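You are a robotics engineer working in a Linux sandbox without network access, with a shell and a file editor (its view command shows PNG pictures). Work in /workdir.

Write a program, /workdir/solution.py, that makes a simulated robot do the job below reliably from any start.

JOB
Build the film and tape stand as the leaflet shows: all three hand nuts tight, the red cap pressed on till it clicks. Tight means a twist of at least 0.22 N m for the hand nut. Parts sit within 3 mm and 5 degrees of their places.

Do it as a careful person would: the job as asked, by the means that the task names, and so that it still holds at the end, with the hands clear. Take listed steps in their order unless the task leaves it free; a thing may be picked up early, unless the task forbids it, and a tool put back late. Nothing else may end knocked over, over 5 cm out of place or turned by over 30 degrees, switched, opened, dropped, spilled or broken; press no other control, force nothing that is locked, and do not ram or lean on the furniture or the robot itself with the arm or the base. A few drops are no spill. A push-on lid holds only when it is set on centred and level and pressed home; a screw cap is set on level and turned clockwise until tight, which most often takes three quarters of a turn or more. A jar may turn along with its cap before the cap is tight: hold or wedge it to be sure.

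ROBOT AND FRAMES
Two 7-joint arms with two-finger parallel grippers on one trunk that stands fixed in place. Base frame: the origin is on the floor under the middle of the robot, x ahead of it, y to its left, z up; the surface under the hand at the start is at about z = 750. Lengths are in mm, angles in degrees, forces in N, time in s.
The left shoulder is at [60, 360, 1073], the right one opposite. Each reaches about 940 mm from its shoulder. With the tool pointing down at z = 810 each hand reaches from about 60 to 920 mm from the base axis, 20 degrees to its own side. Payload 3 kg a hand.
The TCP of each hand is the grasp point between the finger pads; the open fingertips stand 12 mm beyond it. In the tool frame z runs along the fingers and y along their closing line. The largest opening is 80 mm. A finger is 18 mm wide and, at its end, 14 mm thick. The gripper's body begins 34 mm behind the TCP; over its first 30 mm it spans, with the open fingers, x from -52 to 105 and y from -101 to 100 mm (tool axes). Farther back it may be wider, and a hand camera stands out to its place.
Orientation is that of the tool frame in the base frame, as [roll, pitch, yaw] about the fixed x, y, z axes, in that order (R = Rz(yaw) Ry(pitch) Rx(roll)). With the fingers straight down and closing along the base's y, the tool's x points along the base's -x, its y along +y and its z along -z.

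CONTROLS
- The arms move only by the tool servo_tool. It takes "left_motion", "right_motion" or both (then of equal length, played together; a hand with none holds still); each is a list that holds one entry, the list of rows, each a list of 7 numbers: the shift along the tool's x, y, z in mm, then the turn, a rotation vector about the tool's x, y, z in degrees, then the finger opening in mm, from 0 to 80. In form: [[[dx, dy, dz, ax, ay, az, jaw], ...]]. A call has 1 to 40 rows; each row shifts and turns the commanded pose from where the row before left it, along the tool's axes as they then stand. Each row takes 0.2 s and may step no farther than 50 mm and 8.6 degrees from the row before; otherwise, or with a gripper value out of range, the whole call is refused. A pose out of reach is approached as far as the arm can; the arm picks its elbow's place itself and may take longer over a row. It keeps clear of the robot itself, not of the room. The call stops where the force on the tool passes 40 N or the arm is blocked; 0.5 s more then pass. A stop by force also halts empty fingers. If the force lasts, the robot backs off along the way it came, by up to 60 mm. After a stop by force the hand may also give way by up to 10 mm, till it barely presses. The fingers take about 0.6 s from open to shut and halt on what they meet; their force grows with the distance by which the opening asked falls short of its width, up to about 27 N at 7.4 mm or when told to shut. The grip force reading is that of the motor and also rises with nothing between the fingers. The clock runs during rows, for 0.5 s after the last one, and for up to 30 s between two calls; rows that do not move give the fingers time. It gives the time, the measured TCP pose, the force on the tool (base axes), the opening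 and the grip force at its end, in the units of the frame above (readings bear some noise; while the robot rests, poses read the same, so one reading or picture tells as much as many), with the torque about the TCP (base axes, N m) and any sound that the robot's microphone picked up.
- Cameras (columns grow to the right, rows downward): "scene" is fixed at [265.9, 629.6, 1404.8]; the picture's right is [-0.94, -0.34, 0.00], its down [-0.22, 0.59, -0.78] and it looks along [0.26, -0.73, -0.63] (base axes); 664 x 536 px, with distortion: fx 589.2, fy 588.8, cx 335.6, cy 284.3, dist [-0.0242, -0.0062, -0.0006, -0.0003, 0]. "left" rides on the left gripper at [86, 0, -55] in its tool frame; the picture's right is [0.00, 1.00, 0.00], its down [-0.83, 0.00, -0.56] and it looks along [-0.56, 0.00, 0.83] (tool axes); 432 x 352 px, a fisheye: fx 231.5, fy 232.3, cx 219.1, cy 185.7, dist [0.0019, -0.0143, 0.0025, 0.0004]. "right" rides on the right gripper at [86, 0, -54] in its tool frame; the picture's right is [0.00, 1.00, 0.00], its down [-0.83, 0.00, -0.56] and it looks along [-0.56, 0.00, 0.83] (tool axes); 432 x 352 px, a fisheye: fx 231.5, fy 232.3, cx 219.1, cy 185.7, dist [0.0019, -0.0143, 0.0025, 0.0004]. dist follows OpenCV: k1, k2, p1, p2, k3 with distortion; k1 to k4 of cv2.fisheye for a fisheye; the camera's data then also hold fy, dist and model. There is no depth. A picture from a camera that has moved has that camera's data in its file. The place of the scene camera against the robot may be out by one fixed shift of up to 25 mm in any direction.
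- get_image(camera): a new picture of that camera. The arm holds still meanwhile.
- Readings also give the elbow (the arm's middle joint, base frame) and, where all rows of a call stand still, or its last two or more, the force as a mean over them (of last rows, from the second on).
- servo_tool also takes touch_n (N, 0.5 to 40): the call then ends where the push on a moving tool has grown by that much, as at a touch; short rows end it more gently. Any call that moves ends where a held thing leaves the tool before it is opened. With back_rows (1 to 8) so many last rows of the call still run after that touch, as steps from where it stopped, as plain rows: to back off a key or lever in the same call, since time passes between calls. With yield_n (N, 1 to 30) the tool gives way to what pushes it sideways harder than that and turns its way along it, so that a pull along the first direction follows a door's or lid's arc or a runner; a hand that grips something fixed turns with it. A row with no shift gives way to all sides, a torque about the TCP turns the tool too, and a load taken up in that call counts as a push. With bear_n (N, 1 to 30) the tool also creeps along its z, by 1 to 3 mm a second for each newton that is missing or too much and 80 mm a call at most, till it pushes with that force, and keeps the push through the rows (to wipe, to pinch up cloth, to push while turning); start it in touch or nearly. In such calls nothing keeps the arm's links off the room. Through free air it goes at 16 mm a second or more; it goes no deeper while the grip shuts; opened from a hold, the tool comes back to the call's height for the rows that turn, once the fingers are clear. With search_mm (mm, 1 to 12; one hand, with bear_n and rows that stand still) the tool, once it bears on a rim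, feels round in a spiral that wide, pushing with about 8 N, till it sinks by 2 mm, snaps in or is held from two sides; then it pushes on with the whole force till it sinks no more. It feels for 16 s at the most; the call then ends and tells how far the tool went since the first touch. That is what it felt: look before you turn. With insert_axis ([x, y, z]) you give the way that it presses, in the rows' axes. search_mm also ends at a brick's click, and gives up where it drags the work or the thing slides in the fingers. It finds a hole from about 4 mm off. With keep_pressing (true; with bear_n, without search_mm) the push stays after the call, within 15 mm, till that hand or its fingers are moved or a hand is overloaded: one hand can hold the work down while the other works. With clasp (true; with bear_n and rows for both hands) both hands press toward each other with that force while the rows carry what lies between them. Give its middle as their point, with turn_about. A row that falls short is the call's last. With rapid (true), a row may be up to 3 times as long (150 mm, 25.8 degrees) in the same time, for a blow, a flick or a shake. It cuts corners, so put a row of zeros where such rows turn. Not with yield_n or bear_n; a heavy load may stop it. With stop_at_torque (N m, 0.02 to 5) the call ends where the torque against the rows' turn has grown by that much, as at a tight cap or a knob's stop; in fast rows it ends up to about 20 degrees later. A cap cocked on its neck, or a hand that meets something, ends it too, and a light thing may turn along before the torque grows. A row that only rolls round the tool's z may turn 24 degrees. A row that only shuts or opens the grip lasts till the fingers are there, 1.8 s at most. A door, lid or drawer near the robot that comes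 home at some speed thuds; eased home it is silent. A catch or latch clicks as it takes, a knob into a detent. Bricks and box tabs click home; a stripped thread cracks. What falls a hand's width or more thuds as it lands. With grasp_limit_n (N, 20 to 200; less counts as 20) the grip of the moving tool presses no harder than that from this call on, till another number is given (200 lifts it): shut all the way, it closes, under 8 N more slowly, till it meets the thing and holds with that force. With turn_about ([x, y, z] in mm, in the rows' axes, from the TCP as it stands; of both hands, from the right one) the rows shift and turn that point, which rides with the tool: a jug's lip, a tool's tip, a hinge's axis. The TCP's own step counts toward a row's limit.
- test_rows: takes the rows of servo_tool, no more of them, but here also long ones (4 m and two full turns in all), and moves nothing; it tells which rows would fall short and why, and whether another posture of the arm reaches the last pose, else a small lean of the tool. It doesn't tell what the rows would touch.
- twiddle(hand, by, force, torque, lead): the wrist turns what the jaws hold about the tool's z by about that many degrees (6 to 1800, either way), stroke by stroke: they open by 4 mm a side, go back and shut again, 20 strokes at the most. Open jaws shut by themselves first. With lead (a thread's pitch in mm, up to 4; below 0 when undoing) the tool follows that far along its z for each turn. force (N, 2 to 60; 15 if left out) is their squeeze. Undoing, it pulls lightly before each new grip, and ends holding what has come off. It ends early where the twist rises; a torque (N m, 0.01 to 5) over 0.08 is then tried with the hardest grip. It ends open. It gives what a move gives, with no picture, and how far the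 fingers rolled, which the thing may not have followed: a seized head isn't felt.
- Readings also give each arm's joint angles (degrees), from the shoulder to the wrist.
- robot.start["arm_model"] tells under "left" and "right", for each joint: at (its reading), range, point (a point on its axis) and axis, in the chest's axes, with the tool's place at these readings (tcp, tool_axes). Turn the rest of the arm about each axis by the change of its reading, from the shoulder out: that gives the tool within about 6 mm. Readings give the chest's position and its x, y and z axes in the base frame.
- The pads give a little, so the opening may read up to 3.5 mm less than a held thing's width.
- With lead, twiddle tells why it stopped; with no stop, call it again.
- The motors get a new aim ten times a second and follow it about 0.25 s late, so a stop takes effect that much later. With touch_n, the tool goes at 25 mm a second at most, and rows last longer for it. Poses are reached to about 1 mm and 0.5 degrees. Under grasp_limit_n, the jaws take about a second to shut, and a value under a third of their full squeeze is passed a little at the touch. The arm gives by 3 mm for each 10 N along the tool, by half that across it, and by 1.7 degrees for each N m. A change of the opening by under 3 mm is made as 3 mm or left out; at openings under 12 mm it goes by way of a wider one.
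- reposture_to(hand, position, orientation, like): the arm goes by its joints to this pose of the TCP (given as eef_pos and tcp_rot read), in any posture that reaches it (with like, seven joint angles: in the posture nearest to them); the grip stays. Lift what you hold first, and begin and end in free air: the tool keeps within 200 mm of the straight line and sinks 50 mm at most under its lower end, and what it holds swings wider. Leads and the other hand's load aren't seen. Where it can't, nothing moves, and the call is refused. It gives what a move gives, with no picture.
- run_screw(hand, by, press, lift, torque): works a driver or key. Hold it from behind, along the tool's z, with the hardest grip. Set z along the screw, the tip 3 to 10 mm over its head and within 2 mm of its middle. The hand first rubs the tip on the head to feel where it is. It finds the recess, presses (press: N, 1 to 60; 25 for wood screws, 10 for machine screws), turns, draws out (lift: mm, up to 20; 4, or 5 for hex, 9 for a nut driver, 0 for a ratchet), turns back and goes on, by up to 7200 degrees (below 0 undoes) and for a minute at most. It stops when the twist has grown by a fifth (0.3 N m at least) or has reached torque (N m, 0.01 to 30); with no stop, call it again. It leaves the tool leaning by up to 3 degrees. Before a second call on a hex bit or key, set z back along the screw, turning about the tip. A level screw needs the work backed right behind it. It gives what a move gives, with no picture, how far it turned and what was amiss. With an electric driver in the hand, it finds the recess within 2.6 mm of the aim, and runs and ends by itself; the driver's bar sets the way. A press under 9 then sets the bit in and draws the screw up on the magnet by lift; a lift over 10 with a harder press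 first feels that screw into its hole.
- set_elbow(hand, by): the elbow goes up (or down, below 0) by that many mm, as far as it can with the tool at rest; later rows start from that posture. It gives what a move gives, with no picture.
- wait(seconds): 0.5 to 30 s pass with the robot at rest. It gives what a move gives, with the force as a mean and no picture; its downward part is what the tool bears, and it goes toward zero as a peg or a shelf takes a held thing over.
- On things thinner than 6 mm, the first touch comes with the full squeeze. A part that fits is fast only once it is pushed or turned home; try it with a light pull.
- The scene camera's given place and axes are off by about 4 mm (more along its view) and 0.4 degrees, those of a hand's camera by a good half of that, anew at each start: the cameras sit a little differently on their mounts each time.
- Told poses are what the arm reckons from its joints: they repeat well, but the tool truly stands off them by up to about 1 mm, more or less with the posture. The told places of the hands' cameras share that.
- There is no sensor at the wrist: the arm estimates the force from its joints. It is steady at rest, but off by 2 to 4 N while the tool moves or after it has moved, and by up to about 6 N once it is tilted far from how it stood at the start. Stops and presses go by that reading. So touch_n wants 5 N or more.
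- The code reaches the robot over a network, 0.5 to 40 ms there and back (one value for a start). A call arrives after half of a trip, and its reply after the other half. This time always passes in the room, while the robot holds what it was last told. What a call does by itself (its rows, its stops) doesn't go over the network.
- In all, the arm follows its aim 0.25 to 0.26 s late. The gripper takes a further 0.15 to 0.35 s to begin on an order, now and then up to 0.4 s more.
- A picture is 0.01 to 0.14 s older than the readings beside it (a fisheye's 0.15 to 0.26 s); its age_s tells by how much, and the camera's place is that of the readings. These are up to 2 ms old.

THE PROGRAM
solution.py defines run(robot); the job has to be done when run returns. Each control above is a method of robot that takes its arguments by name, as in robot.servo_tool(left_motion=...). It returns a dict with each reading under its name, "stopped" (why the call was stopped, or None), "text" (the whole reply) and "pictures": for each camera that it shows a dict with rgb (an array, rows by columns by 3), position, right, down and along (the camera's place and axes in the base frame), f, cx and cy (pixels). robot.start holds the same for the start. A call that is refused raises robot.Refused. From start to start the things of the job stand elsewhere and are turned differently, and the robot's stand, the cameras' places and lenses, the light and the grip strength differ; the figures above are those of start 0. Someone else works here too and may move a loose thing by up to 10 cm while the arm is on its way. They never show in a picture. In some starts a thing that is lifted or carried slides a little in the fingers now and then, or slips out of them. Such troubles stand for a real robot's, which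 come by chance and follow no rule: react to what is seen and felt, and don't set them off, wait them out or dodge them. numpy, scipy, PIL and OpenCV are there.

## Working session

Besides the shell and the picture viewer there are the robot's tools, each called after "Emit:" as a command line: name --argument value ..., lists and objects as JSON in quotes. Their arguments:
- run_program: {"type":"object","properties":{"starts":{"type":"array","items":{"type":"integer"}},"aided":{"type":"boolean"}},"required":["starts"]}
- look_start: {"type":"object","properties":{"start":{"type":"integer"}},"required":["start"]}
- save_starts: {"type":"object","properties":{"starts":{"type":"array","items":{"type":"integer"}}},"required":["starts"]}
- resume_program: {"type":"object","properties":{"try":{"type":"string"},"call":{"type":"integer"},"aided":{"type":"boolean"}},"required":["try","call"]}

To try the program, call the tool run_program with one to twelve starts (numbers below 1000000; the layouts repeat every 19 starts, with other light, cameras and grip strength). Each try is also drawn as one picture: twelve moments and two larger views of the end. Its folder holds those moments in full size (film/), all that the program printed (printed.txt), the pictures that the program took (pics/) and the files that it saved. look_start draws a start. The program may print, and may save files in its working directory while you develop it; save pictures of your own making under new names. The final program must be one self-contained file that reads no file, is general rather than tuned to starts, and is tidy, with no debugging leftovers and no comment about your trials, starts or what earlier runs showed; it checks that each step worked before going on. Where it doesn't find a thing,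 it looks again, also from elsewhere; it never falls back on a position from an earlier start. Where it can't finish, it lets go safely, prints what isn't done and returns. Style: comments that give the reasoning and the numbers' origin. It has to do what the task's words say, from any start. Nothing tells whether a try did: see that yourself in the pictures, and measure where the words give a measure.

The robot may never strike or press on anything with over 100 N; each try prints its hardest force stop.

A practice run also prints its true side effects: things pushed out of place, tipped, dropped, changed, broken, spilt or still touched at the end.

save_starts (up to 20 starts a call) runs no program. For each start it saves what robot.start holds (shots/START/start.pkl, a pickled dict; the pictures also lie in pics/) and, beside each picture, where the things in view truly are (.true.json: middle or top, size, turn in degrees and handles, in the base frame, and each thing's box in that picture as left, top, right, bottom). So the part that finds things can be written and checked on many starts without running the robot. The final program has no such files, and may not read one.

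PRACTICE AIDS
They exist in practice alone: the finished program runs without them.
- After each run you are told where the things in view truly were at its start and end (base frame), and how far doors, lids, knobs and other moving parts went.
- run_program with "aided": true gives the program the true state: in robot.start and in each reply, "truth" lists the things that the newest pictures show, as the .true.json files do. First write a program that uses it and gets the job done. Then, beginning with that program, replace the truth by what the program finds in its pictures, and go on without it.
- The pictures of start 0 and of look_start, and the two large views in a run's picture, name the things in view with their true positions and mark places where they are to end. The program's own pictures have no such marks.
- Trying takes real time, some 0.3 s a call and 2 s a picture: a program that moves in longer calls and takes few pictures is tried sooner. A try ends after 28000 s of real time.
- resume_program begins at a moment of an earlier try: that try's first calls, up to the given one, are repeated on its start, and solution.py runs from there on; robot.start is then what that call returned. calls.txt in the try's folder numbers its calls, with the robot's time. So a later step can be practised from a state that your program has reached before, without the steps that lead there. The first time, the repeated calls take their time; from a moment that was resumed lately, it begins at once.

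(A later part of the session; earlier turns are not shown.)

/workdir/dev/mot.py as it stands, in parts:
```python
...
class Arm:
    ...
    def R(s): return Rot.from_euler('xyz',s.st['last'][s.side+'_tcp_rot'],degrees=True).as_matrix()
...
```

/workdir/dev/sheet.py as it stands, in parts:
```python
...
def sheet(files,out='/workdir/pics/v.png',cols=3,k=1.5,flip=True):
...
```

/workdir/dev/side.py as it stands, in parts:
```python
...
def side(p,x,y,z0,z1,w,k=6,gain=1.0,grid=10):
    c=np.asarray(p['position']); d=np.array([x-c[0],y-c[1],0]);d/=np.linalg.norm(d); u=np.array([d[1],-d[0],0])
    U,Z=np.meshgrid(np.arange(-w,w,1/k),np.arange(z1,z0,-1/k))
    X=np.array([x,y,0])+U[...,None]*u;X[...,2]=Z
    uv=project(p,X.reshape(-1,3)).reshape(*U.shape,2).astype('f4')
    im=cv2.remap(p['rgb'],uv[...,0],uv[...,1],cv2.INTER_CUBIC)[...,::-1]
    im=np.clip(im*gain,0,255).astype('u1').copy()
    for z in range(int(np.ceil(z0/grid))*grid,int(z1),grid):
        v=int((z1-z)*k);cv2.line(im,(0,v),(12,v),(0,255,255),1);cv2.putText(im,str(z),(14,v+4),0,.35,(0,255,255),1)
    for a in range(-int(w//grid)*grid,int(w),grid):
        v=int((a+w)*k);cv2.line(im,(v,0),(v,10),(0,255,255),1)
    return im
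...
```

View /workdir/pics/v.png

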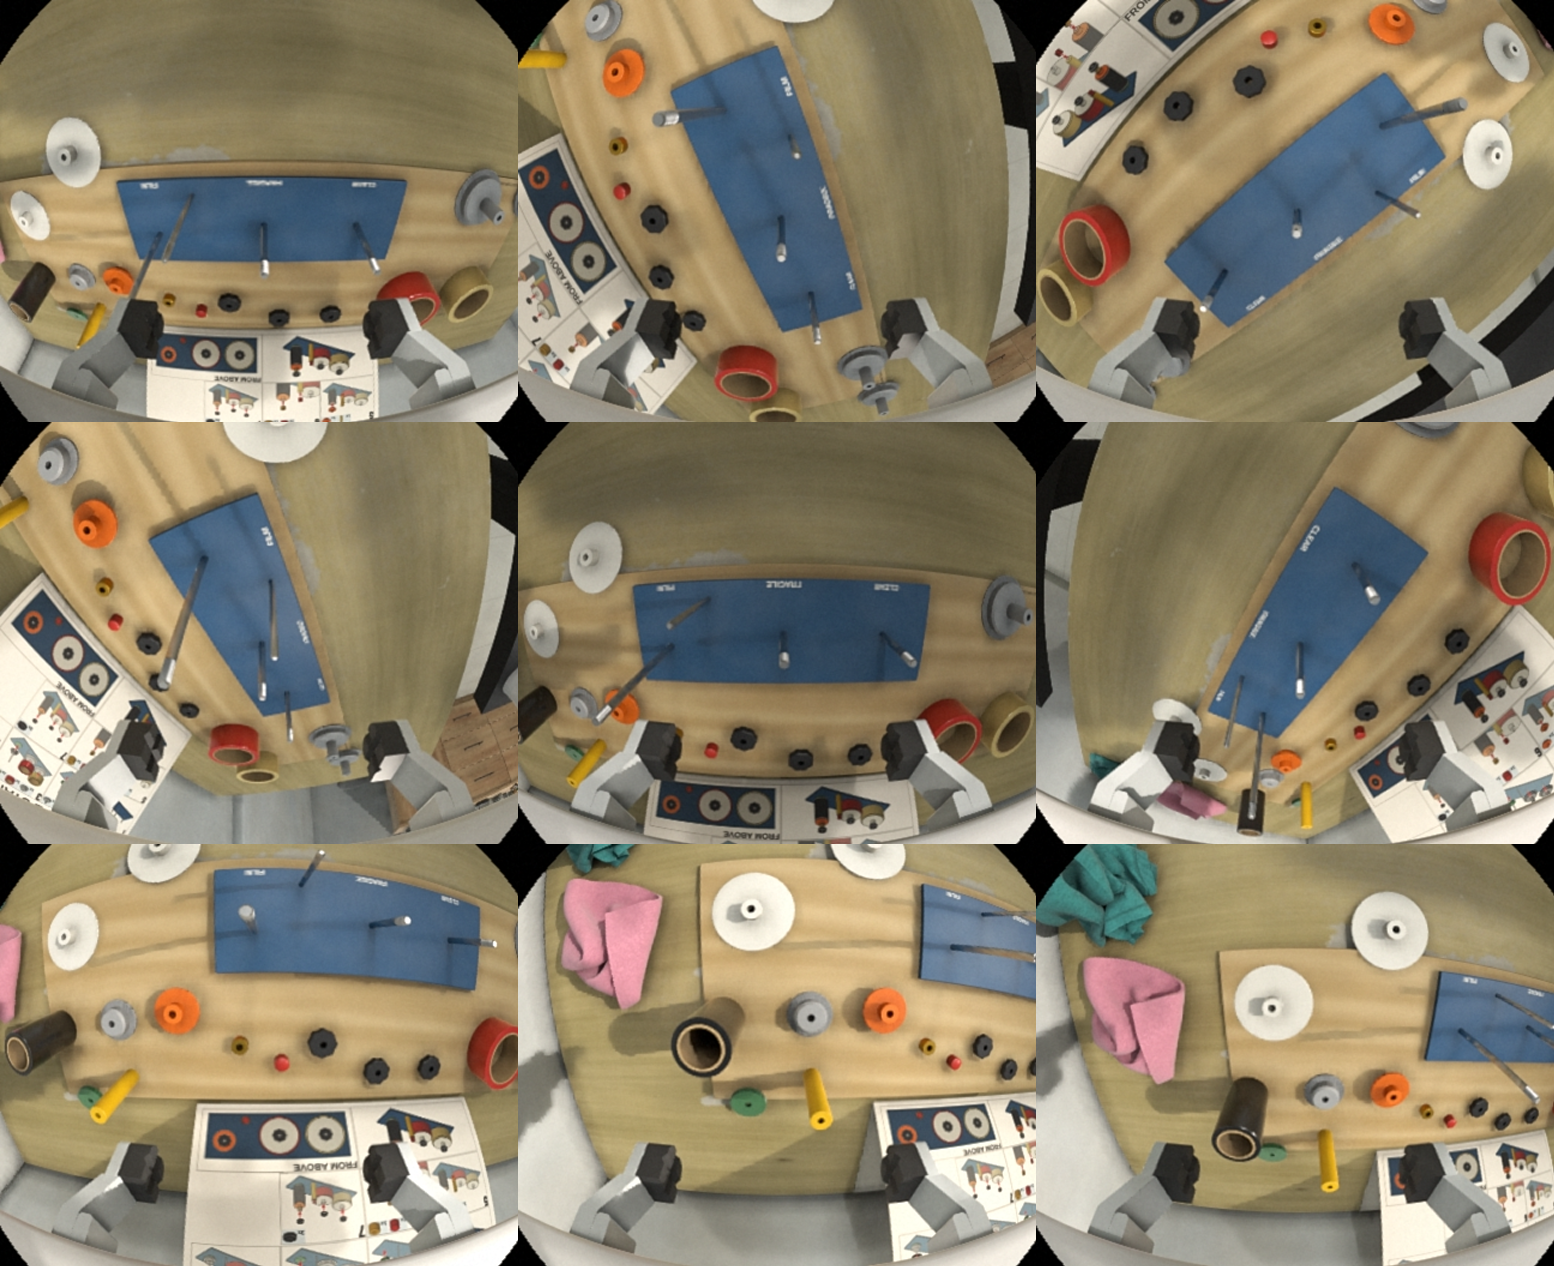

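```bash
cd /workdir; cat > src/a_head.py <<'E'
"""Builds the film and tape stand as its leaflet shows.

The hand cameras find the blue base, calibrate themselves on it and find the sixteen parts by
colour and outline.  Each part is then taken from above, measured in the fingers, felt onto its
post and checked in a picture.  Lengths are in mm, angles in degrees, forces in N.
"""
import itertools
from dataclasses import dataclass, field

import cv2
import numpy as np
from scipy.spatial.transform import Rotation

UP = np.array([0.0, 0.0, 1.0])
DOWN = np.diag([-1.0, 1.0, -1.0])       # tool axes with the fingers straight down


class Trouble(Exception):
    """A step did not work; the caller tries again or gives up."""


def turn(vector):
    """The matrix of a rotation vector in degrees."""
    return cv2.Rodrigues(np.radians(np.asarray(vector, float)))[0]


def unit(v):
    v = np.asarray(v, float)
    return v / np.maximum(np.linalg.norm(v, axis=-1, keepdims=True), 1e-9)


def heading(angle):
    return np.array([np.cos(np.radians(angle)), np.sin(np.radians(angle)), 0.0])


def angle_between(a, b):
    return np.degrees(np.arccos(np.clip(np.dot(unit(a), unit(b)), -1, 1)))


def swing(a, b):
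    """The rotation vector of the shortest turn from direction a to direction b."""
    axis = np.cross(a, b)
    if np.linalg.norm(axis) < 1e-6:
        axis = np.cross(a, [0.3, 0.9, 0.1])
    return unit(axis) * angle_between(a, b)


E
cat > src/b_kit.py <<'E'
# ---------------------------------------------------------------------------------------------
# The kit.  All sizes were measured in hand-camera pictures and with the jaws.
# ---------------------------------------------------------------------------------------------

@dataclass(frozen=True, eq=False)
class Kind:
    """A sort of part.  All are round about their bore; heights count from the foot."""
    name: str
    tiers: tuple        # stacked cylinders: (radius, from, to)
    rings: tuple        # radii of further circles that show on the top face
    colour: str
    count: int
    grip: float         # height of the TCP when the part is gripped
    width: float        # what the jaws read on it
    wall: float = 0.0   # a roll too wide for the jaws is taken by its wall, this far off centre
    soft: bool = False

    @property
    def height(self):
        return self.tiers[-1][2]

    @property
    def radius(self):
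        return max(tier[0] for tier in self.tiers)


# The fingertips stand 12 mm beyond the TCP, so a grip lies at least 13 mm over what is below.
HUB = Kind('tape hub', ((46, 0, 3), (37.5, 3, 18), (11, 18, 53)), (4.5,), 'grey', 2, 49, 21.6)
RED_ROLL = Kind('red tape roll', ((50, 0, 48),), (41, 38), 'red', 1, 46, 12.4, wall=44)
CLEAR_ROLL = Kind('clear tape roll', ((50, 0, 48),), (41, 38), 'tan', 1, 46, 12.4, wall=44)
DISC = Kind('cover disc', ((46, 0, 3), (11, 3, 19)), (4.5,), 'white', 2, 17, 21.4)
PAD = Kind('brake pad', ((24, 0, 8),), (4.5,), 'green', 1, 13.5, 46, soft=True)
SEAT = Kind('film seat', ((27, 0, 5), (18.5, 5, 21)), (4.5,), 'grey', 1, 19, 36.5)
FILM = Kind('black film roll', ((28, 0, 100),), (22, 19), 'black', 1, 97, 55)
CONE = Kind('film cone', ((18.5, 0, 14), (27, 14, 18), (10.4, 18, 33)), (4.5,), 'orange', 1, 32, 20.2)
GUIDE = Kind('film guide', ((11, 0, 100),), (3.5,), 'yellow', 1, 96, 21.4)
SPACER = Kind('brass spacer', ((10, 0, 14),), (4.5,), 'brass', 1, 13.5, 19.5)
CAP = Kind('pin cap', ((9, 0, 17),), (), 'red', 1, 15, 17.1)
NUT = Kind('hand nut', ((16.3, 0, 17),), (4.0,), 'black', 3, 16, 32.2)
KINDS = (HUB, RED_ROLL, CLEAR_ROLL, DISC, PAD, SEAT, FILM, CONE, GUIDE, SPACER, CAP, NUT)

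# The base: a blue plate with four posts (x, y from the middle of its top, radius, height).
PLATE = np.array([58.0, 172.0, 10.0])       # half depth, half width, thickness
POSTS = {'clear': (0.0, 114.5, 4.0, 84.5), 'fragile': (0.0, 2.5, 4.0, 84.5),
         'pin': (-40.0, -78.5, 3.0, 111.0), 'film': (15.0, -128.0, 4.0, 159.5)}
TABLE_Z = 750.0         # from the job's text
BOARD = 6.0             # the kit lies on a board this thick


E
cat > src/c_view.py <<'E'
# ---------------------------------------------------------------------------------------------
# Pictures
# ---------------------------------------------------------------------------------------------

def box_corners(low, high):
    return np.array(list(itertools.product(*zip(low, high))), float)


def finger_boxes(jaw):
    """Both fingers as (low, high) boxes in tool axes: tip, knuckle and root of each."""
    boxes = []
    for inner, outer, back, front in ((0, 14, -5, 12), (0, 21, -16, -5), (0, 27, -34, -16)):
        for side in (1, -1):
            ys = sorted((side * (jaw / 2 + inner), side * (jaw / 2 + outer)))
            boxes.append(((-9, ys[0], back), (9, ys[1], front)))
    return boxes


class View:
    """A hand camera's picture, with the tool's pose at that moment."""

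    def __init__(self, picture, tcp, axes, jaw, mount):
        self.picture, self.tcp, self.axes = picture, np.array(tcp), np.array(axes)
        self.told_axes = np.array([picture[k] for k in ('right', 'down', 'along')], float)
        self.focal = np.array([picture['f'], picture['fy']], float)
        self.centre = np.array([picture['cx'], picture['cy']], float)
        self.set_mount(mount)
        self.rgb = cv2.GaussianBlur(picture['rgb'].astype(np.float32), (0, 0), 0.6)
        self.free = self._free_pixels(jaw)
        # Log ratios of the channels keep a colour the same in light and in shadow.
        red, green, blue = cv2.split(np.log(cv2.GaussianBlur(self.rgb, (0, 0), 0.6) + 6))
        light = (red + green + blue) / 3
        self.tint = np.dstack([red - green, green - blue, light - np.median(light[self.free > 0])])

    def set_mount(self, mount):
        """Corrects the told camera pose by a shift and a turn in the camera's own axes."""
        self.eye = np.asarray(self.picture['position'], float) + mount[:3] @ self.told_axes
        self.frame = turn(mount[3:]) @ self.told_axes

    def _bend(self, angle):
        k, a2 = self.picture['dist'], angle * angle
        return 1 + a2 * (k[0] + a2 * (k[1] + a2 * (k[2] + a2 * k[3])))

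    def project(self, points):
        c = (np.asarray(points, float) - self.eye) @ self.frame.T
        off_axis = np.maximum(np.hypot(c[..., 0], c[..., 1]), 1e-9)
        angle = np.minimum(np.arctan2(off_axis, c[..., 2]), 1.6)    # the lens model ends there
        return c[..., :2] * (angle * self._bend(angle) / off_axis)[..., None] * self.focal + self.centre

    def rays(self, pixels):
        flat = (np.asarray(pixels, float) - self.centre) / self.focal
        bent = angle = np.maximum(np.linalg.norm(flat, axis=-1), 1e-9)
        for _ in range(5):
            angle = bent / self._bend(angle)
        sideways = flat * (np.sin(angle) / bent)[..., None]
        return np.concatenate([sideways, np.cos(angle)[..., None]], -1) @ self.frame

    def on_level(self, pixels, z):
        """Where the pixels' rays meet the level z (very far off for rays that do not sink)."""
        rays = self.rays(pixels)
        return self.eye + rays * ((z - self.eye[2]) / np.minimum(rays[..., 2], -1e-3))[..., None]

    def _free_pixels(self, jaw):
        """1 where the picture shows the room, 0 on the hand and outside the lens's circle."""
        free = np.zeros(self.rgb.shape[:2], np.uint8)
        cv2.circle(free, tuple(self.centre.round().astype(int)), int(self.focal[0]), 1, -1)
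        hand = np.zeros_like(free)
        palm = [((-22, y, -60), (22, y + 17, -34)) for y in range(-102, 102, 17)]
        for low, high in finger_boxes(jaw) + palm:
            corners = self.project(self.tcp + box_corners(low, high) @ self.axes.T)
            cv2.fillConvexPoly(hand, cv2.convexHull(corners.round().astype(np.int32)), 1)
        free[cv2.dilate(hand, np.ones((7, 7), np.uint8)) > 0] = 0
        free[[0, 1, -2, -1], :] = free[:, [0, 1, -2, -1]] = 0
        return free

    @staticmethod
    def read(image, pixels):
        """Bilinear samples of an image at an array of pixels; 0 outside."""
        pixels = np.asarray(pixels, np.float32)
        flat = np.clip(pixels.reshape(-1, 2), -9, 9999)
        grid = np.resize(flat, (len(flat) // 1024 + 1, 1024, 2)) if len(flat) else np.zeros((1, 1, 2), np.float32)
        values = cv2.remap(image, grid, None, cv2.INTER_LINEAR).reshape(-1, *image.shape[2:])
        return values[:len(flat)].reshape(pixels.shape[:-1] + image.shape[2:])

    def shows(self, pixels):
        return self.read(self.free, pixels) > 0

    def contrast(self, pixels, normals, offsets):
        """Relative change of colour across each pixel's normal, at these offsets along it."""
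        along = normals[:, ::-1] * [1, -1]
        lines = pixels[:, None] + offsets[None, :, None] * normals[:, None]

        def band(shift):        # three taps along the edge calm the grain
            return sum(self.read(self.rgb, lines + (shift * normals + t * along)[:, None]) for t in (-1, 0, 1)) / 3
        before, after = band(-0.6), band(0.6)
        level = self.read(self.rgb, pixels).mean(-1)[:, None] + 40
        return np.linalg.norm(after - before, axis=-1) / level

    def find_edges(self, pixels, normals, reach):
        """The offset of the best edge within reach of each pixel, and a weight from 0 to 1."""
        offsets = np.arange(-reach - 0.5, reach + 0.51, 0.5)
        strength = self.contrast(pixels, normals, offsets)
        mid = strength[:, 1:-1]
        peak = (mid >= strength[:, :-2]) & (mid > strength[:, 2:])
        merit = peak * np.sqrt(mid) * np.exp(-0.5 * (offsets[1:-1] / (0.8 * reach)) ** 2)
        rows, best = np.arange(len(pixels)), merit.argmax(1) + 1
        a, b, c = (strength[rows, best + k] for k in (-1, 0, 1))
        offset = offsets[best] + 0.25 * (a - c) / np.minimum(a - 2 * b + c, -1e-6)
        found = merit.max(1) > 0
        # Wood grain and noise give a contrast of up to about 0.04.
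        return np.where(found, offset, 0), found * np.clip((b - 0.03) / 0.08, 0, 1)


def edge_normals(pixels, ahead):
    along = unit(ahead - pixels)
    return along[:, ::-1] * [1, -1]


def fit_outline(views, outline, to_pixels, start, spread, reaches):
    """Moves a model until its outline lies on the pictures' edges.

    outline(view, p) gives visible points and tangents in the model's own axes, and
    to_pixels(view, p, points) their pixels.  The parameters p are held to start by a prior of
    this spread; each round looks for edges within the next reach.  Returns p and, for each view,
    the share of the outline that has an edge within a pixel, and the number of its points.
    """
    start, spread = np.array(start, float), np.array(spread, float)
    p, support = start.copy(), []
    for reach in reaches:
        slopes, gaps, weights, support = [], [], [], []
        for view in views:
            points, tangents = outline(view, p)
            pixels = to_pixels(view, p, points)
            shown = view.shows(pixels)
            points, tangents, pixels = points[shown], tangents[shown], pixels[shown]
            if len(points) < 8:
                support.append((0.0, 0))
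                continue
            normals = edge_normals(pixels, to_pixels(view, p, points + 0.2 * tangents))
            gap, weight = view.find_edges(pixels, normals, reach)
            slopes.append(np.stack([((to_pixels(view, p + step, points) - pixels) * normals).sum(1) / 0.05
                                    for step in 0.05 * np.eye(len(p))], 1))
            gaps.append(gap)
            weights.append(weight)
            support.append((np.mean(weight * (np.abs(gap) < 1.0)), len(points)))
        if not slopes:
            break
        slope, gap, weight = np.vstack(slopes), np.concatenate(gaps), np.concatenate(weights)
        step = np.zeros(len(p))
        for scale in (1.0, 0.5, 0.3, 0.3):      # reweighting drops shadows and other things' edges
            w = weight / (1 + ((gap - slope @ step) / max(scale * reach, 0.5)) ** 2) ** 2
            step = np.linalg.solve(slope.T @ (slope * w[:, None]) + np.diag(spread ** -2.0),
                                   slope.T @ (w * gap) + (start - p) / spread ** 2)
        p = p + step
    return p, support


def ray_hits(tiers, eye, targets, shrink=0.0, stop_short=False):
    """Which rays from eye through targets (the part's own axes) meet the stacked cylinders."""
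    d = targets - eye
    d[:, 2] += 1e-9
    a, b = (d[:, :2] ** 2).sum(1) + 1e-12, d[:, :2] @ eye[:2]
    hit = np.zeros(len(targets), bool)
    for radius, low, high in tiers:
        root = b * b - a * (eye[:2] @ eye[:2] - (radius - shrink) ** 2)
        half = np.sqrt(np.maximum(root, 0))
        ends = np.sort([(low + shrink - eye[2]) / d[:, 2], (high - shrink - eye[2]) / d[:, 2]], 0)
        enter = np.maximum(np.maximum((-b - half) / a, ends[0]), 0)
        leave = np.minimum((-b + half) / a, ends[1])
        hit |= (root > 0) & (enter < (np.minimum(leave, 1) if stop_short else leave))
    return hit


def round_outline(tiers, rings, eye, spacing):
    """Visible points and tangents of the rims and flanks of stacked cylinders, seen from eye."""
    points, tangents = [], []
    circles = [(r, z) for r, low, high in tiers for z in (low, high)]
    circles += [(r, tiers[-1][2]) for r in rings]
    for radius, z in circles:
        a = np.linspace(0, 2 * np.pi, int(np.clip(2 * np.pi * radius / spacing, 8, 90)), endpoint=False)
        points.append(np.c_[radius * np.cos(a), radius * np.sin(a), np.full(len(a), z)])
        tangents.append(np.c_[-np.sin(a), np.cos(a), 0 * a])
    for radius, low, high in tiers:
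        if np.hypot(*eye[:2]) > radius:
            n = int(np.clip((high - low) / spacing, 0, 30))
            zs = low + (np.arange(n) + 0.5) * (high - low) / max(n, 1)
            for side in (1, -1):
                a = np.arctan2(eye[1], eye[0]) + side * np.arccos(radius / np.hypot(*eye[:2]))
                points.append(np.c_[np.full(n, radius * np.cos(a)), np.full(n, radius * np.sin(a)), zs])
                tangents.append(np.tile(UP, (n, 1)))
    points, tangents = np.vstack(points), np.vstack(tangents)
    seen = ~ray_hits(tiers, eye, points, shrink=0.15, stop_short=True)
    return points[seen], tangents[seen]


E
cat > dev/lib.py <<'E'
import glob,pickle,numpy as np,cv2,sys,types
def load(upto='z'):
    src=''.join(open(f).read() for f in sorted(glob.glob('/workdir/src/*.py')) if f.split('/')[-1][0]<=upto)
    open('/tmp/solmod.py','w').write(src)
    sys.path.insert(0,'/tmp'); import importlib,solmod; return importlib.reload(solmod)
STARTS=[19,21,22,24,26,27,32,37]
def data(s): return pickle.load(open(f'/workdir/runs/013_start{s}/data.pkl','rb'))
def draw(view,pts=(),k=3,box=None,color=(0,255,0)):
    im=cv2.resize(view.picture['rgb'][...,::-1],None,fx=k,fy=k,interpolation=cv2.INTER_CUBIC)
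    for u in pts:
        cv2.circle(im,(int((u[0]+.5)*k*16-8),int((u[1]+.5)*k*16-8)),16,color,-1,cv2.LINE_AA,4)
    if box is not None:
        c,h=box; im=cv2.getRectSubPix(im,(int(2*h*k),int(2*h*k)),(float((c[0]+.5)*k),float((c[1]+.5)*k)))
    return im
E
cat > /tmp/t1.py <<'E'
import sys;sys.path.insert(0,'dev')
from lib import *;from sheet import sheet
S=load();D=data(21)
ims=[]
for i in (0,29):
    v=D['views'][i];V=S.View(v['pic'],v['pos'],v['R'],v['jaw'],np.zeros(6))
    im=draw(V,k=2);m=cv2.resize(V.free,None,fx=2,fy=2,interpolation=0)
    im[cv2.morphologyEx(m,cv2.MORPH_GRADIENT,np.ones((2,2)))>0]=(0,0,255);ims.append(im)
sheet(ims,cols=2,k=1,flip=False)
E
python3 /tmp/t1.py
```

```text
(no output)
```

View /workdir/pics/v.png

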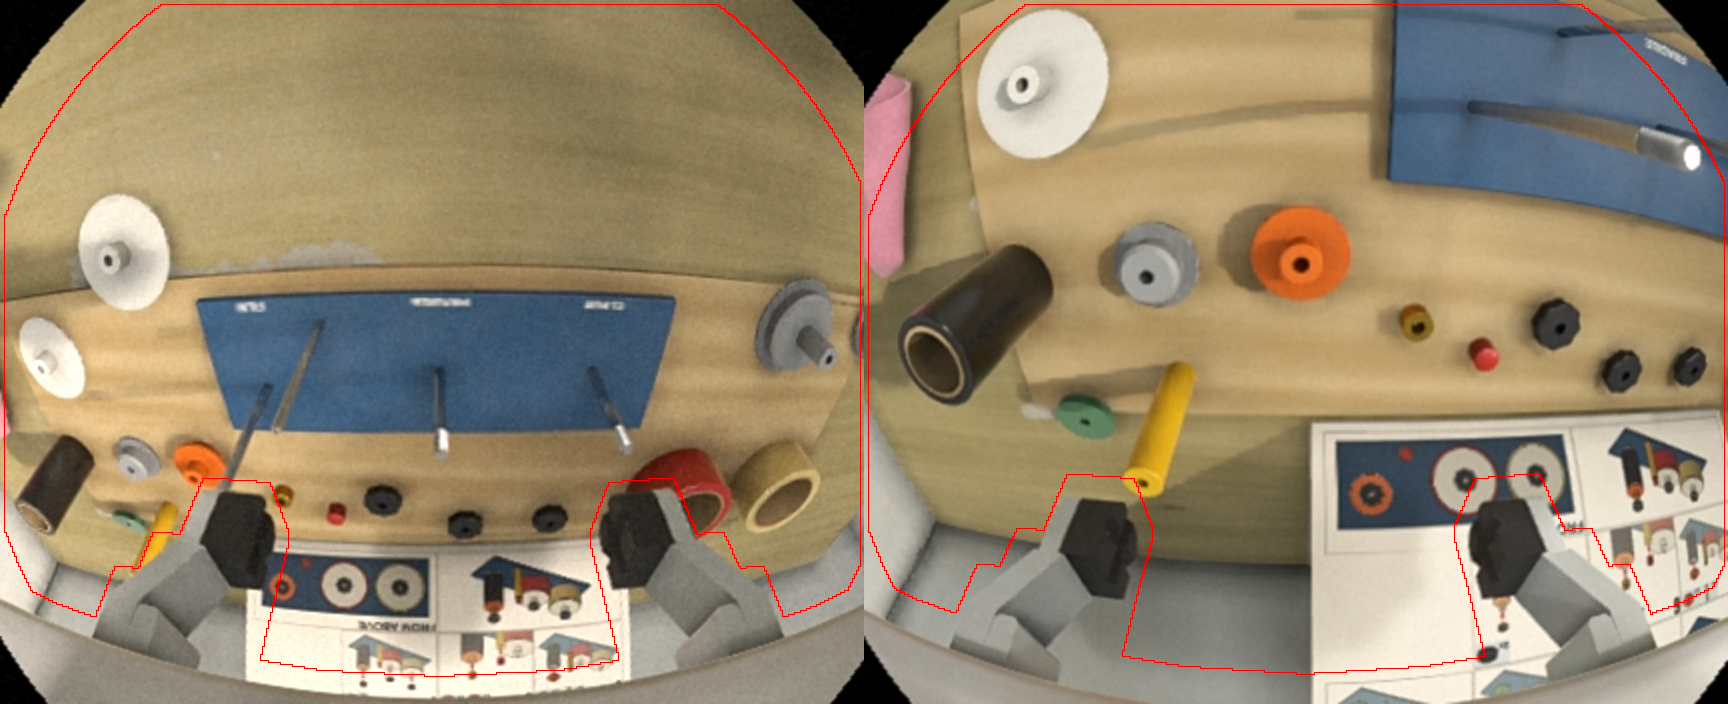

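```bash
cd /workdir; cat > /tmp/t2.py <<'E'
import sys;sys.path.insert(0,'dev')
from lib import *;from sheet import sheet
S=load()
np.set_printoptions(precision=2,suppress=True,linewidth=200)
def plate_outline(eye,P):
    pts,tan=[],[]
    for k in (0,1):
        for s in (1,-1):
            t=np.zeros(3);t[1-k]=1
            L=P[1-k]-3
            u=np.linspace(-L,L,int(L/2.5))
            for z in ((0,-P[2]) if s*eye[k]>P[k] else (0,)):
                q=u[:,None]*t;q[:,k]=s*P[k];q[:,2]=z
                pts.append(q);tan.append(np.tile(t,(len(u),1)))
    return np.vstack(pts),np.vstack(tan)
names=list(S.POSTS)
res=[]
for s in STARTS:
  D=data(s)
  for side in('left','right'):
    Vs=[S.View(v['pic'],v['pos'],v['R'],v['jaw'],np.zeros(6)) for v in D['views'] if v['side']==side and v['tag']=='cal']
    # params: base4, mount6, plate3, posts 4x4
    def outline(V,p):
        V.set_mount(p[4:10]);R=S.turn([0,0,p[3]]);eye=(V.eye-p[:3])@R
        pts,tan=plate_outline(eye,S.PLATE);pts=[np.c_[pts,np.full(len(pts),-1)]];tan=[tan]
        for i,n in enumerate(names):
            x,y,r,h=S.POSTS[n]
            a,b=S.round_outline(((r,0,h),),(),eye-[x,y,0],3)
            pts.append(np.c_[a,np.full(len(a),i)]);tan.append(b)
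        tan=np.vstack(tan)
        return np.vstack(pts),np.c_[tan,np.zeros(len(tan))]
    def topix(V,p,q):
        V.set_mount(p[4:10]);R=S.turn([0,0,p[3]]);X=q[:,:3].copy()
        m=q[:,3]<0;X[m]*=1+p[10:13]/S.PLATE
        for i,n in enumerate(names):
            x,y,r,h=S.POSTS[n];d=p[13+4*i:17+4*i];m=q[:,3]==i
            X[m]=X[m]*[1+d[2]/r,1+d[2]/r,1+d[3]/h]+[x+d[0],y+d[1],0]
        return V.project(p[:3]+X@R.T)
    p0=np.r_[D['b'][:2],766,0,np.zeros(25)]
    sp=np.r_[10,10,3,3,2.5,2.5,2.5,.3,.3,.3,np.full(19,1e-3)]
    p,sup=S.fit_outline(Vs,outline,topix,p0,sp,[5,3,2])
    sp[10:]=1
    p0[:4]=p[:4];p0[2]=766
    p,sup=S.fit_outline(Vs,outline,topix,p0,sp,[4,3,2,2,1.5,1.5])
    print(s,side[0],p[:2]-D['b'][:2],p[2:4],p[4:10],p[10:13],np.round(np.mean([a for a,b in sup]),2))
    res.append(p)
res=np.array(res);print(res[:,10:13].mean(0),res[:,10:13].std(0));print(res[:,13:].mean(0).reshape(4,4));print(res[:,13:].std(0).reshape(4,4))
sheet([draw(V,topix(V,p,outline(V,p)[0]),k=2) for V in Vs[:4]],cols=2,k=1,flip=False)
E
time python3 /tmp/t2.py
```

```text
19 l [ 0.29 -1.14] [762.9    0.24] [-0.2  -0.53 -2.73  0.08 -0.49  0.37] [ 1.93 -0.59 -3.79] 0.91
19 r [-0.74 -0.11] [765.03  -0.23] [-0.44 -1.5  -0.74  0.48 -0.29  0.19] [ 1.93 -0.2  -2.48] 0.9
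21 l [-0.63 -0.77] [765.85   0.17] [-0.26  0.2   0.36  0.34 -0.22 -0.04] [ 1.99 -0.29 -3.09] 0.9
21 r [ 1.74 -0.83] [765.12  -0.1 ] [ 0.37 -0.48  3.19 -0.02  0.01 -0.2 ] [ 2.09  0.26 -3.05] 0.89
22 l [-0.05 -1.61] [764.6    0.16] [ 0.48  0.56  0.61  0.28 -0.3   0.38] [ 2.01 -0.1  -3.25] 0.89
22 r [-1.79 -0.55] [764.66   0.13] [-1.53 -0.29 -2.1   0.29 -0.08 -0.07] [ 1.83 -0.32 -2.9 ] 0.89
24 l [-0.29  0.5 ] [763.48   0.12] [-0.31 -2.12 -2.24  0.26 -0.22  0.2 ] [ 1.9  -0.53 -2.91] 0.91
24 r [ 1.13 -1.55] [765.82   0.37] [-0.22  0.49  4.77  0.41 -0.14  0.23] [ 2.12  0.22 -3.16] 0.89
26 l [-0.31 -1.37] [764.64   0.19] [ 0.18  0.34  1.29  0.16 -0.48  0.47] [ 2.13  0.02 -3.63] 0.85
26 r [ 0.31 -0.94] [763.67  -0.61] [ 1.54 -0.38  1.73  0.09 -0.07 -0.42] [ 2.1   0.16 -3.77] 0.9
27 l [-0.73 -1.55] [765.38   0.1 ] [-1.19 -0.1   0.13  0.29  0.01  0.14] [ 1.96 -0.22 -2.75] 0.9
27 r [ 0.82 -0.23] [764.94  -0.34] [ 0.23  0.6  -4.22  0.45  0.01 -0.19] [ 1.74 -0.82 -3.05] 0.88
32 l [ 0.57 -0.96] [764.56   0.12] [-3.52  1.25  2.47 -0.1   0.06  0.09] [ 1.95 -0.22 -2.86] 0.83
32 r [-1.05 -2.18] [763.3   -0.25] [ 0.55 -3.2   0.05  0.3   0.07 -0.05] [ 1.89 -0.37 -2.68] 0.89
37 l [ 0.14 -1.32] [764.53   0.3 ] [ 0.21 -2.31  2.13  0.14 -0.48  0.27] [ 2.05 -0.03 -2.55] 0.91
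37 r [-0.89 -1.64] [768.26  -0.49] [ 3.1   0.1   1.31  0.6   0.   -0.81] [ 2.09 -0.01 -2.55] 0.8
[ 1.98 -0.19 -3.03] [0.11 0.29 0.4 ]
[[ 0.38  0.38 -0.25 -0.17]
 [ 0.26  0.46 -0.53  0.12]
 [-0.01  0.42 -0.28 -0.31]
 [-0.69 -0.08 -0.48 -0.39]]
[[0.17 0.31 0.07 0.23]
 [0.16 0.39 0.3  0.28]
 [0.31 0.81 0.7  0.34]
 [0.71 0.6  0.86 0.33]]
real	0m7.836s
user	0m14.458s
sys	0m0.274s
```

View /workdir/pics/v.png

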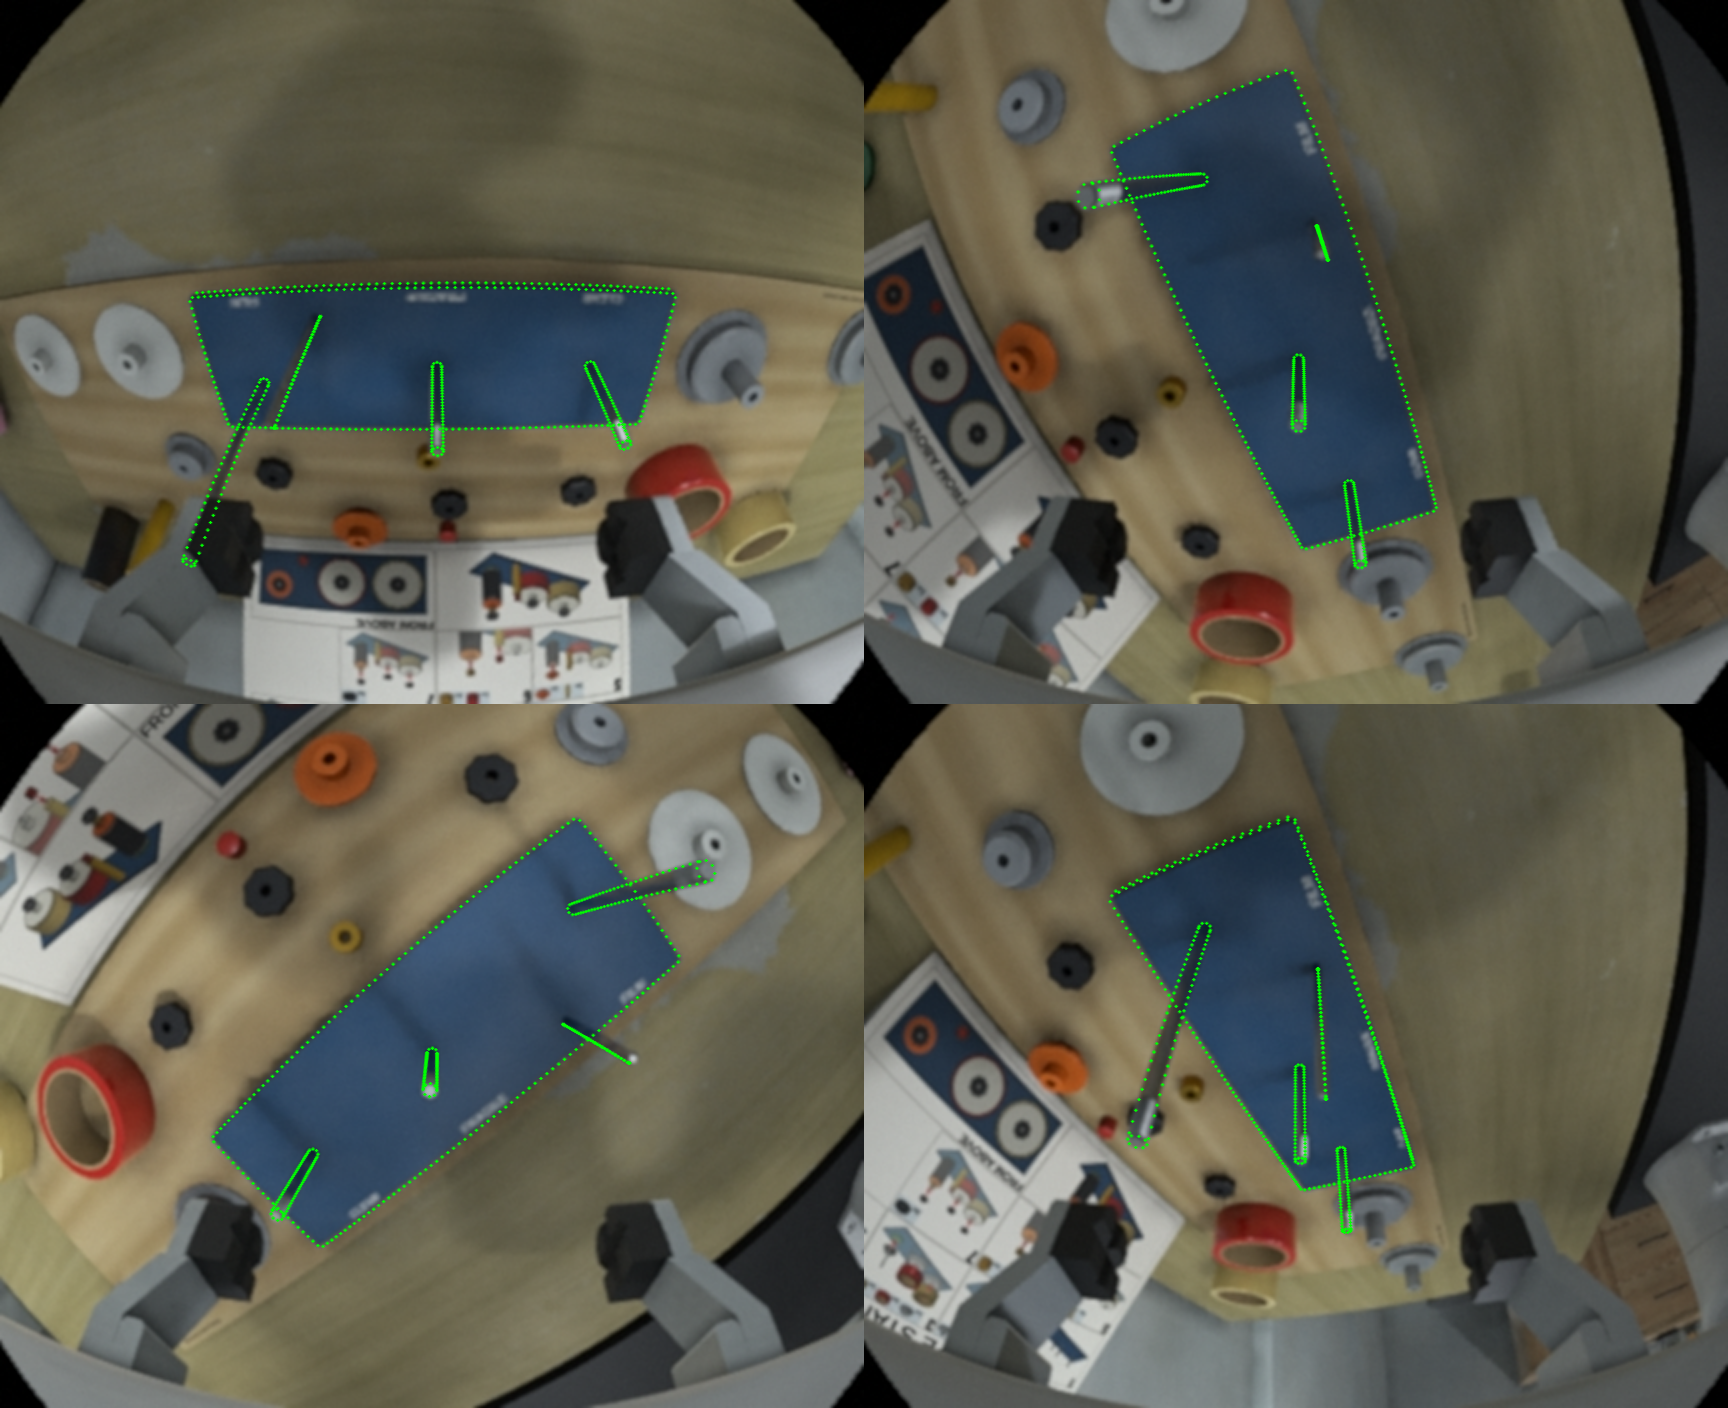

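```bash
cd /workdir; export OMP_NUM_THREADS=1 OPENBLAS_NUM_THREADS=1; sed -i 's/^PLATE = .*/PLATE = np.array([60.0, 172.0, 8.0])        # half depth, half width, thickness/' src/b_kit.py
sed -i "s/'clear': (0.0, 114.5, 4.0, 84.5), 'fragile': (0.0, 2.5, 4.0, 84.5)/'clear': (0.0, 115.0, 4.0, 84.5), 'fragile': (0.0, 3.0, 4.0, 84.5)/; s/'pin': (-40.0, -78.5/'pin': (-40.0, -78.0/" src/b_kit.py
sed -i 's/    sp\[10:\]=1$/    sp[10:]=1;sp[15::4]=1e-3;sp[2]=float(sys.argv[1])/; s/^sheet(.*//' /tmp/t2.py; python3 /tmp/t2.py 3;python3 /tmp/t2.py 0.01 | tail -25; grep -i -h "base\|plate\|board" runs/011_start9/*.txt | head -5
```

```text
19 l [ 0.31 -1.13] [762.53   0.22] [-0.06 -0.44 -3.33  0.05 -0.48  0.36] [ 0.18 -0.12 -2.76] 0.9
19 r [-0.77 -0.19] [764.9   -0.29] [-0.11 -1.49 -1.73  0.48 -0.24  0.14] [ 0.19  0.36 -1.25] 0.89
21 l [-0.66 -0.82] [765.8    0.22] [-0.34  0.25 -0.35  0.34 -0.23 -0.  ] [ 0.2   0.12 -2.  ] 0.89
21 r [ 1.72 -0.88] [765.    -0.12] [ 0.4  -0.43  2.59 -0.03  0.01 -0.2 ] [ 0.29  0.65 -1.9 ] 0.89
22 l [ 0.01 -1.59] [764.15   0.19] [ 0.47  0.83  0.41  0.22 -0.31  0.4 ] [ 0.2   0.23 -2.5 ] 0.9
22 r [-1.8 -0.6] [764.47   0.19] [-1.67 -0.09 -2.43  0.25 -0.11 -0.03] [ 0.   -0.07 -1.87] 0.88
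24 l [-0.29  0.46] [763.58   0.15] [-0.17 -2.12 -3.06  0.27 -0.2   0.24] [ 0.08 -0.15 -1.48] 0.89
24 r [ 1.09 -1.56] [765.92   0.41] [-0.18  0.65  3.89  0.39 -0.14  0.27] [ 0.33  0.64 -1.99] 0.88
26 l [-0.14 -1.39] [763.91   0.26] [ 0.46  0.73  0.95  0.08 -0.45  0.52] [ 0.4   0.55 -2.8 ] 0.83
26 r [ 0.37 -1.04] [762.73  -0.65] [ 1.46 -0.1   1.78  0.01 -0.08 -0.47] [ 0.37  0.63 -3.33] 0.88
27 l [-0.7  -1.57] [765.49   0.09] [-1.02  0.1  -0.97  0.28  0.03  0.13] [ 0.19  0.32 -1.35] 0.88
27 r [ 0.77 -0.27] [764.84  -0.45] [ 0.58  0.97 -4.8   0.4   0.07 -0.28] [-0.05 -0.5  -2.27] 0.86
32 l [ 0.57 -0.93] [764.29   0.14] [-3.26  1.12  1.74 -0.09  0.1   0.12] [ 0.19  0.3  -1.56] 0.87
32 r [-1.1  -2.22] [763.47  -0.25] [ 0.59 -2.98 -0.99  0.28  0.07 -0.06] [ 0.12  0.11 -1.48] 0.88
37 l [ 0.14 -1.34] [764.5    0.26] [ 0.41 -2.3   1.27  0.14 -0.45  0.23] [ 0.27  0.47 -1.14] 0.89
37 r [-0.92 -1.88] [767.69  -0.42] [ 3.61  0.45  0.64  0.51  0.08 -0.72] [ 0.39  0.56 -1.47] 0.8
[ 0.21  0.26 -1.95] [0.13 0.33 0.61]
[[ 0.39  0.18 -0.    0.05]
 [ 0.32 -0.29 -0.    0.03]
 [-0.   -0.3  -0.   -0.27]
 [-0.44 -0.29 -0.   -0.24]]
[[0.18 0.33 0.   0.23]
 [0.14 0.18 0.   0.14]
 [0.18 0.22 0.   0.22]
 [1.62 0.63 0.   0.26]]
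19 l [ 0.16 -1.35] [766.    0.3] [ 0.07 -0.57 -6.84  0.28 -0.44  0.45] [ 0.16  0.21 -1.11] 0.89
19 r [-0.84 -0.24] [766.    -0.26] [-0.09 -1.41 -2.94  0.53 -0.24  0.17] [ 0.22  0.48 -0.76] 0.89
21 l [-0.67 -0.83] [766.     0.23] [-0.34  0.28 -0.59  0.35 -0.23  0.01] [ 0.21  0.16 -1.96] 0.89
21 r [ 1.64 -0.8 ] [766.    -0.07] [ 0.36 -0.38  1.51  0.03  0.   -0.17] [ 0.3   0.72 -1.6 ] 0.89
22 l [-0.13 -1.73] [766.     0.24] [ 0.48  0.8  -1.48  0.34 -0.31  0.45] [ 0.19  0.35 -1.7 ] 0.91
22 r [-1.92 -0.53] [766.     0.22] [-1.71  0.04 -4.15  0.33 -0.12 -0.01] [ 0.04  0.12 -1.42] 0.87
24 l [-0.45  0.33] [766.     0.23] [-0.21 -1.82 -5.69  0.38 -0.2   0.32] [ 0.2   0.17 -0.68] 0.9
24 r [ 1.08 -1.55] [766.     0.41] [-0.19  0.67  3.77  0.39 -0.15  0.27] [ 0.34  0.67 -1.96] 0.88
26 l [-0.23 -1.51] [766.     0.31] [ 0.54  0.64 -1.09  0.22 -0.43  0.56] [ 0.39  0.7  -1.68] 0.82
26 r [ 0.16 -1.06] [766.    -0.67] [ 1.65 -0.21 -1.34  0.2  -0.06 -0.44] [ 0.23  0.51 -1.3 ] 0.89
27 l [-0.74 -1.6 ] [766.    0.1] [-1.02  0.18 -1.59  0.3   0.03  0.15] [ 0.22  0.4  -1.18] 0.88
27 r [ 0.69 -0.25] [766.    -0.43] [ 0.64  0.96 -6.04  0.47  0.07 -0.26] [-0.03 -0.36 -1.92] 0.86
32 l [ 0.45 -1.03] [766.     0.17] [-3.23  1.27 -0.24 -0.01  0.11  0.14] [ 0.25  0.6  -0.87] 0.87
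32 r [-1.28 -2.09] [766.    -0.13] [ 0.46 -2.67 -3.84  0.4   0.03  0.04] [ 0.22  0.49 -0.96] 0.87
37 l [ 0.06 -1.44] [766.     0.27] [ 0.52 -2.23 -0.59  0.23 -0.43  0.24] [ 0.39  0.76 -0.75] 0.89
37 r [-0.88 -1.91] [766.    -0.52] [ 3.83  0.3   2.18  0.43  0.14 -0.8 ] [ 0.44  0.42 -2.27] 0.8
[ 0.23  0.4  -1.38] [0.12 0.28 0.49]
[[ 0.44  0.44 -0.   -0.18]
 [ 0.39 -0.24 -0.   -0.21]
 [-0.02 -0.38 -0.   -0.36]
 [-0.33 -0.58 -0.   -0.42]]
[[0.16 0.26 0.   0.19]
 [0.15 0.19 0.   0.28]
 [0.17 0.23 0.   0.24]
 [1.62 0.64 0.   0.25]]
```

```bash
cd /workdir; cat > /tmp/t3.py <<'E'
import sys;sys.path.insert(0,'dev')
from lib import *;from sheet import sheet
import geo,os
fs=sorted(glob.glob('runs/00[5-9]_start*/pics/*_left.png')+glob.glob('runs/00[5-9]_start*/pics/*_right.png'))
out=[]
for f in fs:
    p=geo.load(f[:-4]); b=np.array([523,-89.5,766]) if 'start9' in f else np.array([523,-39.5,766])
    for nm,q in (('A',[0,115,0]),('C',[15,-128,0]),('cornerL',[-60,172,0]),('cornerR',[-60,-172,0]),('backL',[60,172,0]),('backR',[60,-172,0])):
        X=b+q;u=geo.project(p,X)[0];d=np.linalg.norm(X-p['position'])
        if 30<u[0]<400 and 25<u[1]<250 and (X-p['position'])@p['along']>0: out.append((d,f,nm,u))
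out.sort(key=lambda t:t[0])
ims=[]
for d,f,nm,u in out[:12]:
    im=cv2.getRectSubPix(cv2.imread(f),(70,70),(float(u[0]),float(u[1])));im=cv2.resize(im,None,fx=5,fy=5,interpolation=cv2.INTER_CUBIC)
    cv2.putText(im,f'{nm} {d:.0f} {f[5:8]}',(5,18),0,.6,(0,255,255),1);cv2.circle(im,(175,175),2,(0,0,255));ims.append(im)
sheet(ims,cols=4,k=1,flip=False)
E
python3 /tmp/t3.py
```

```text
(no output)
```

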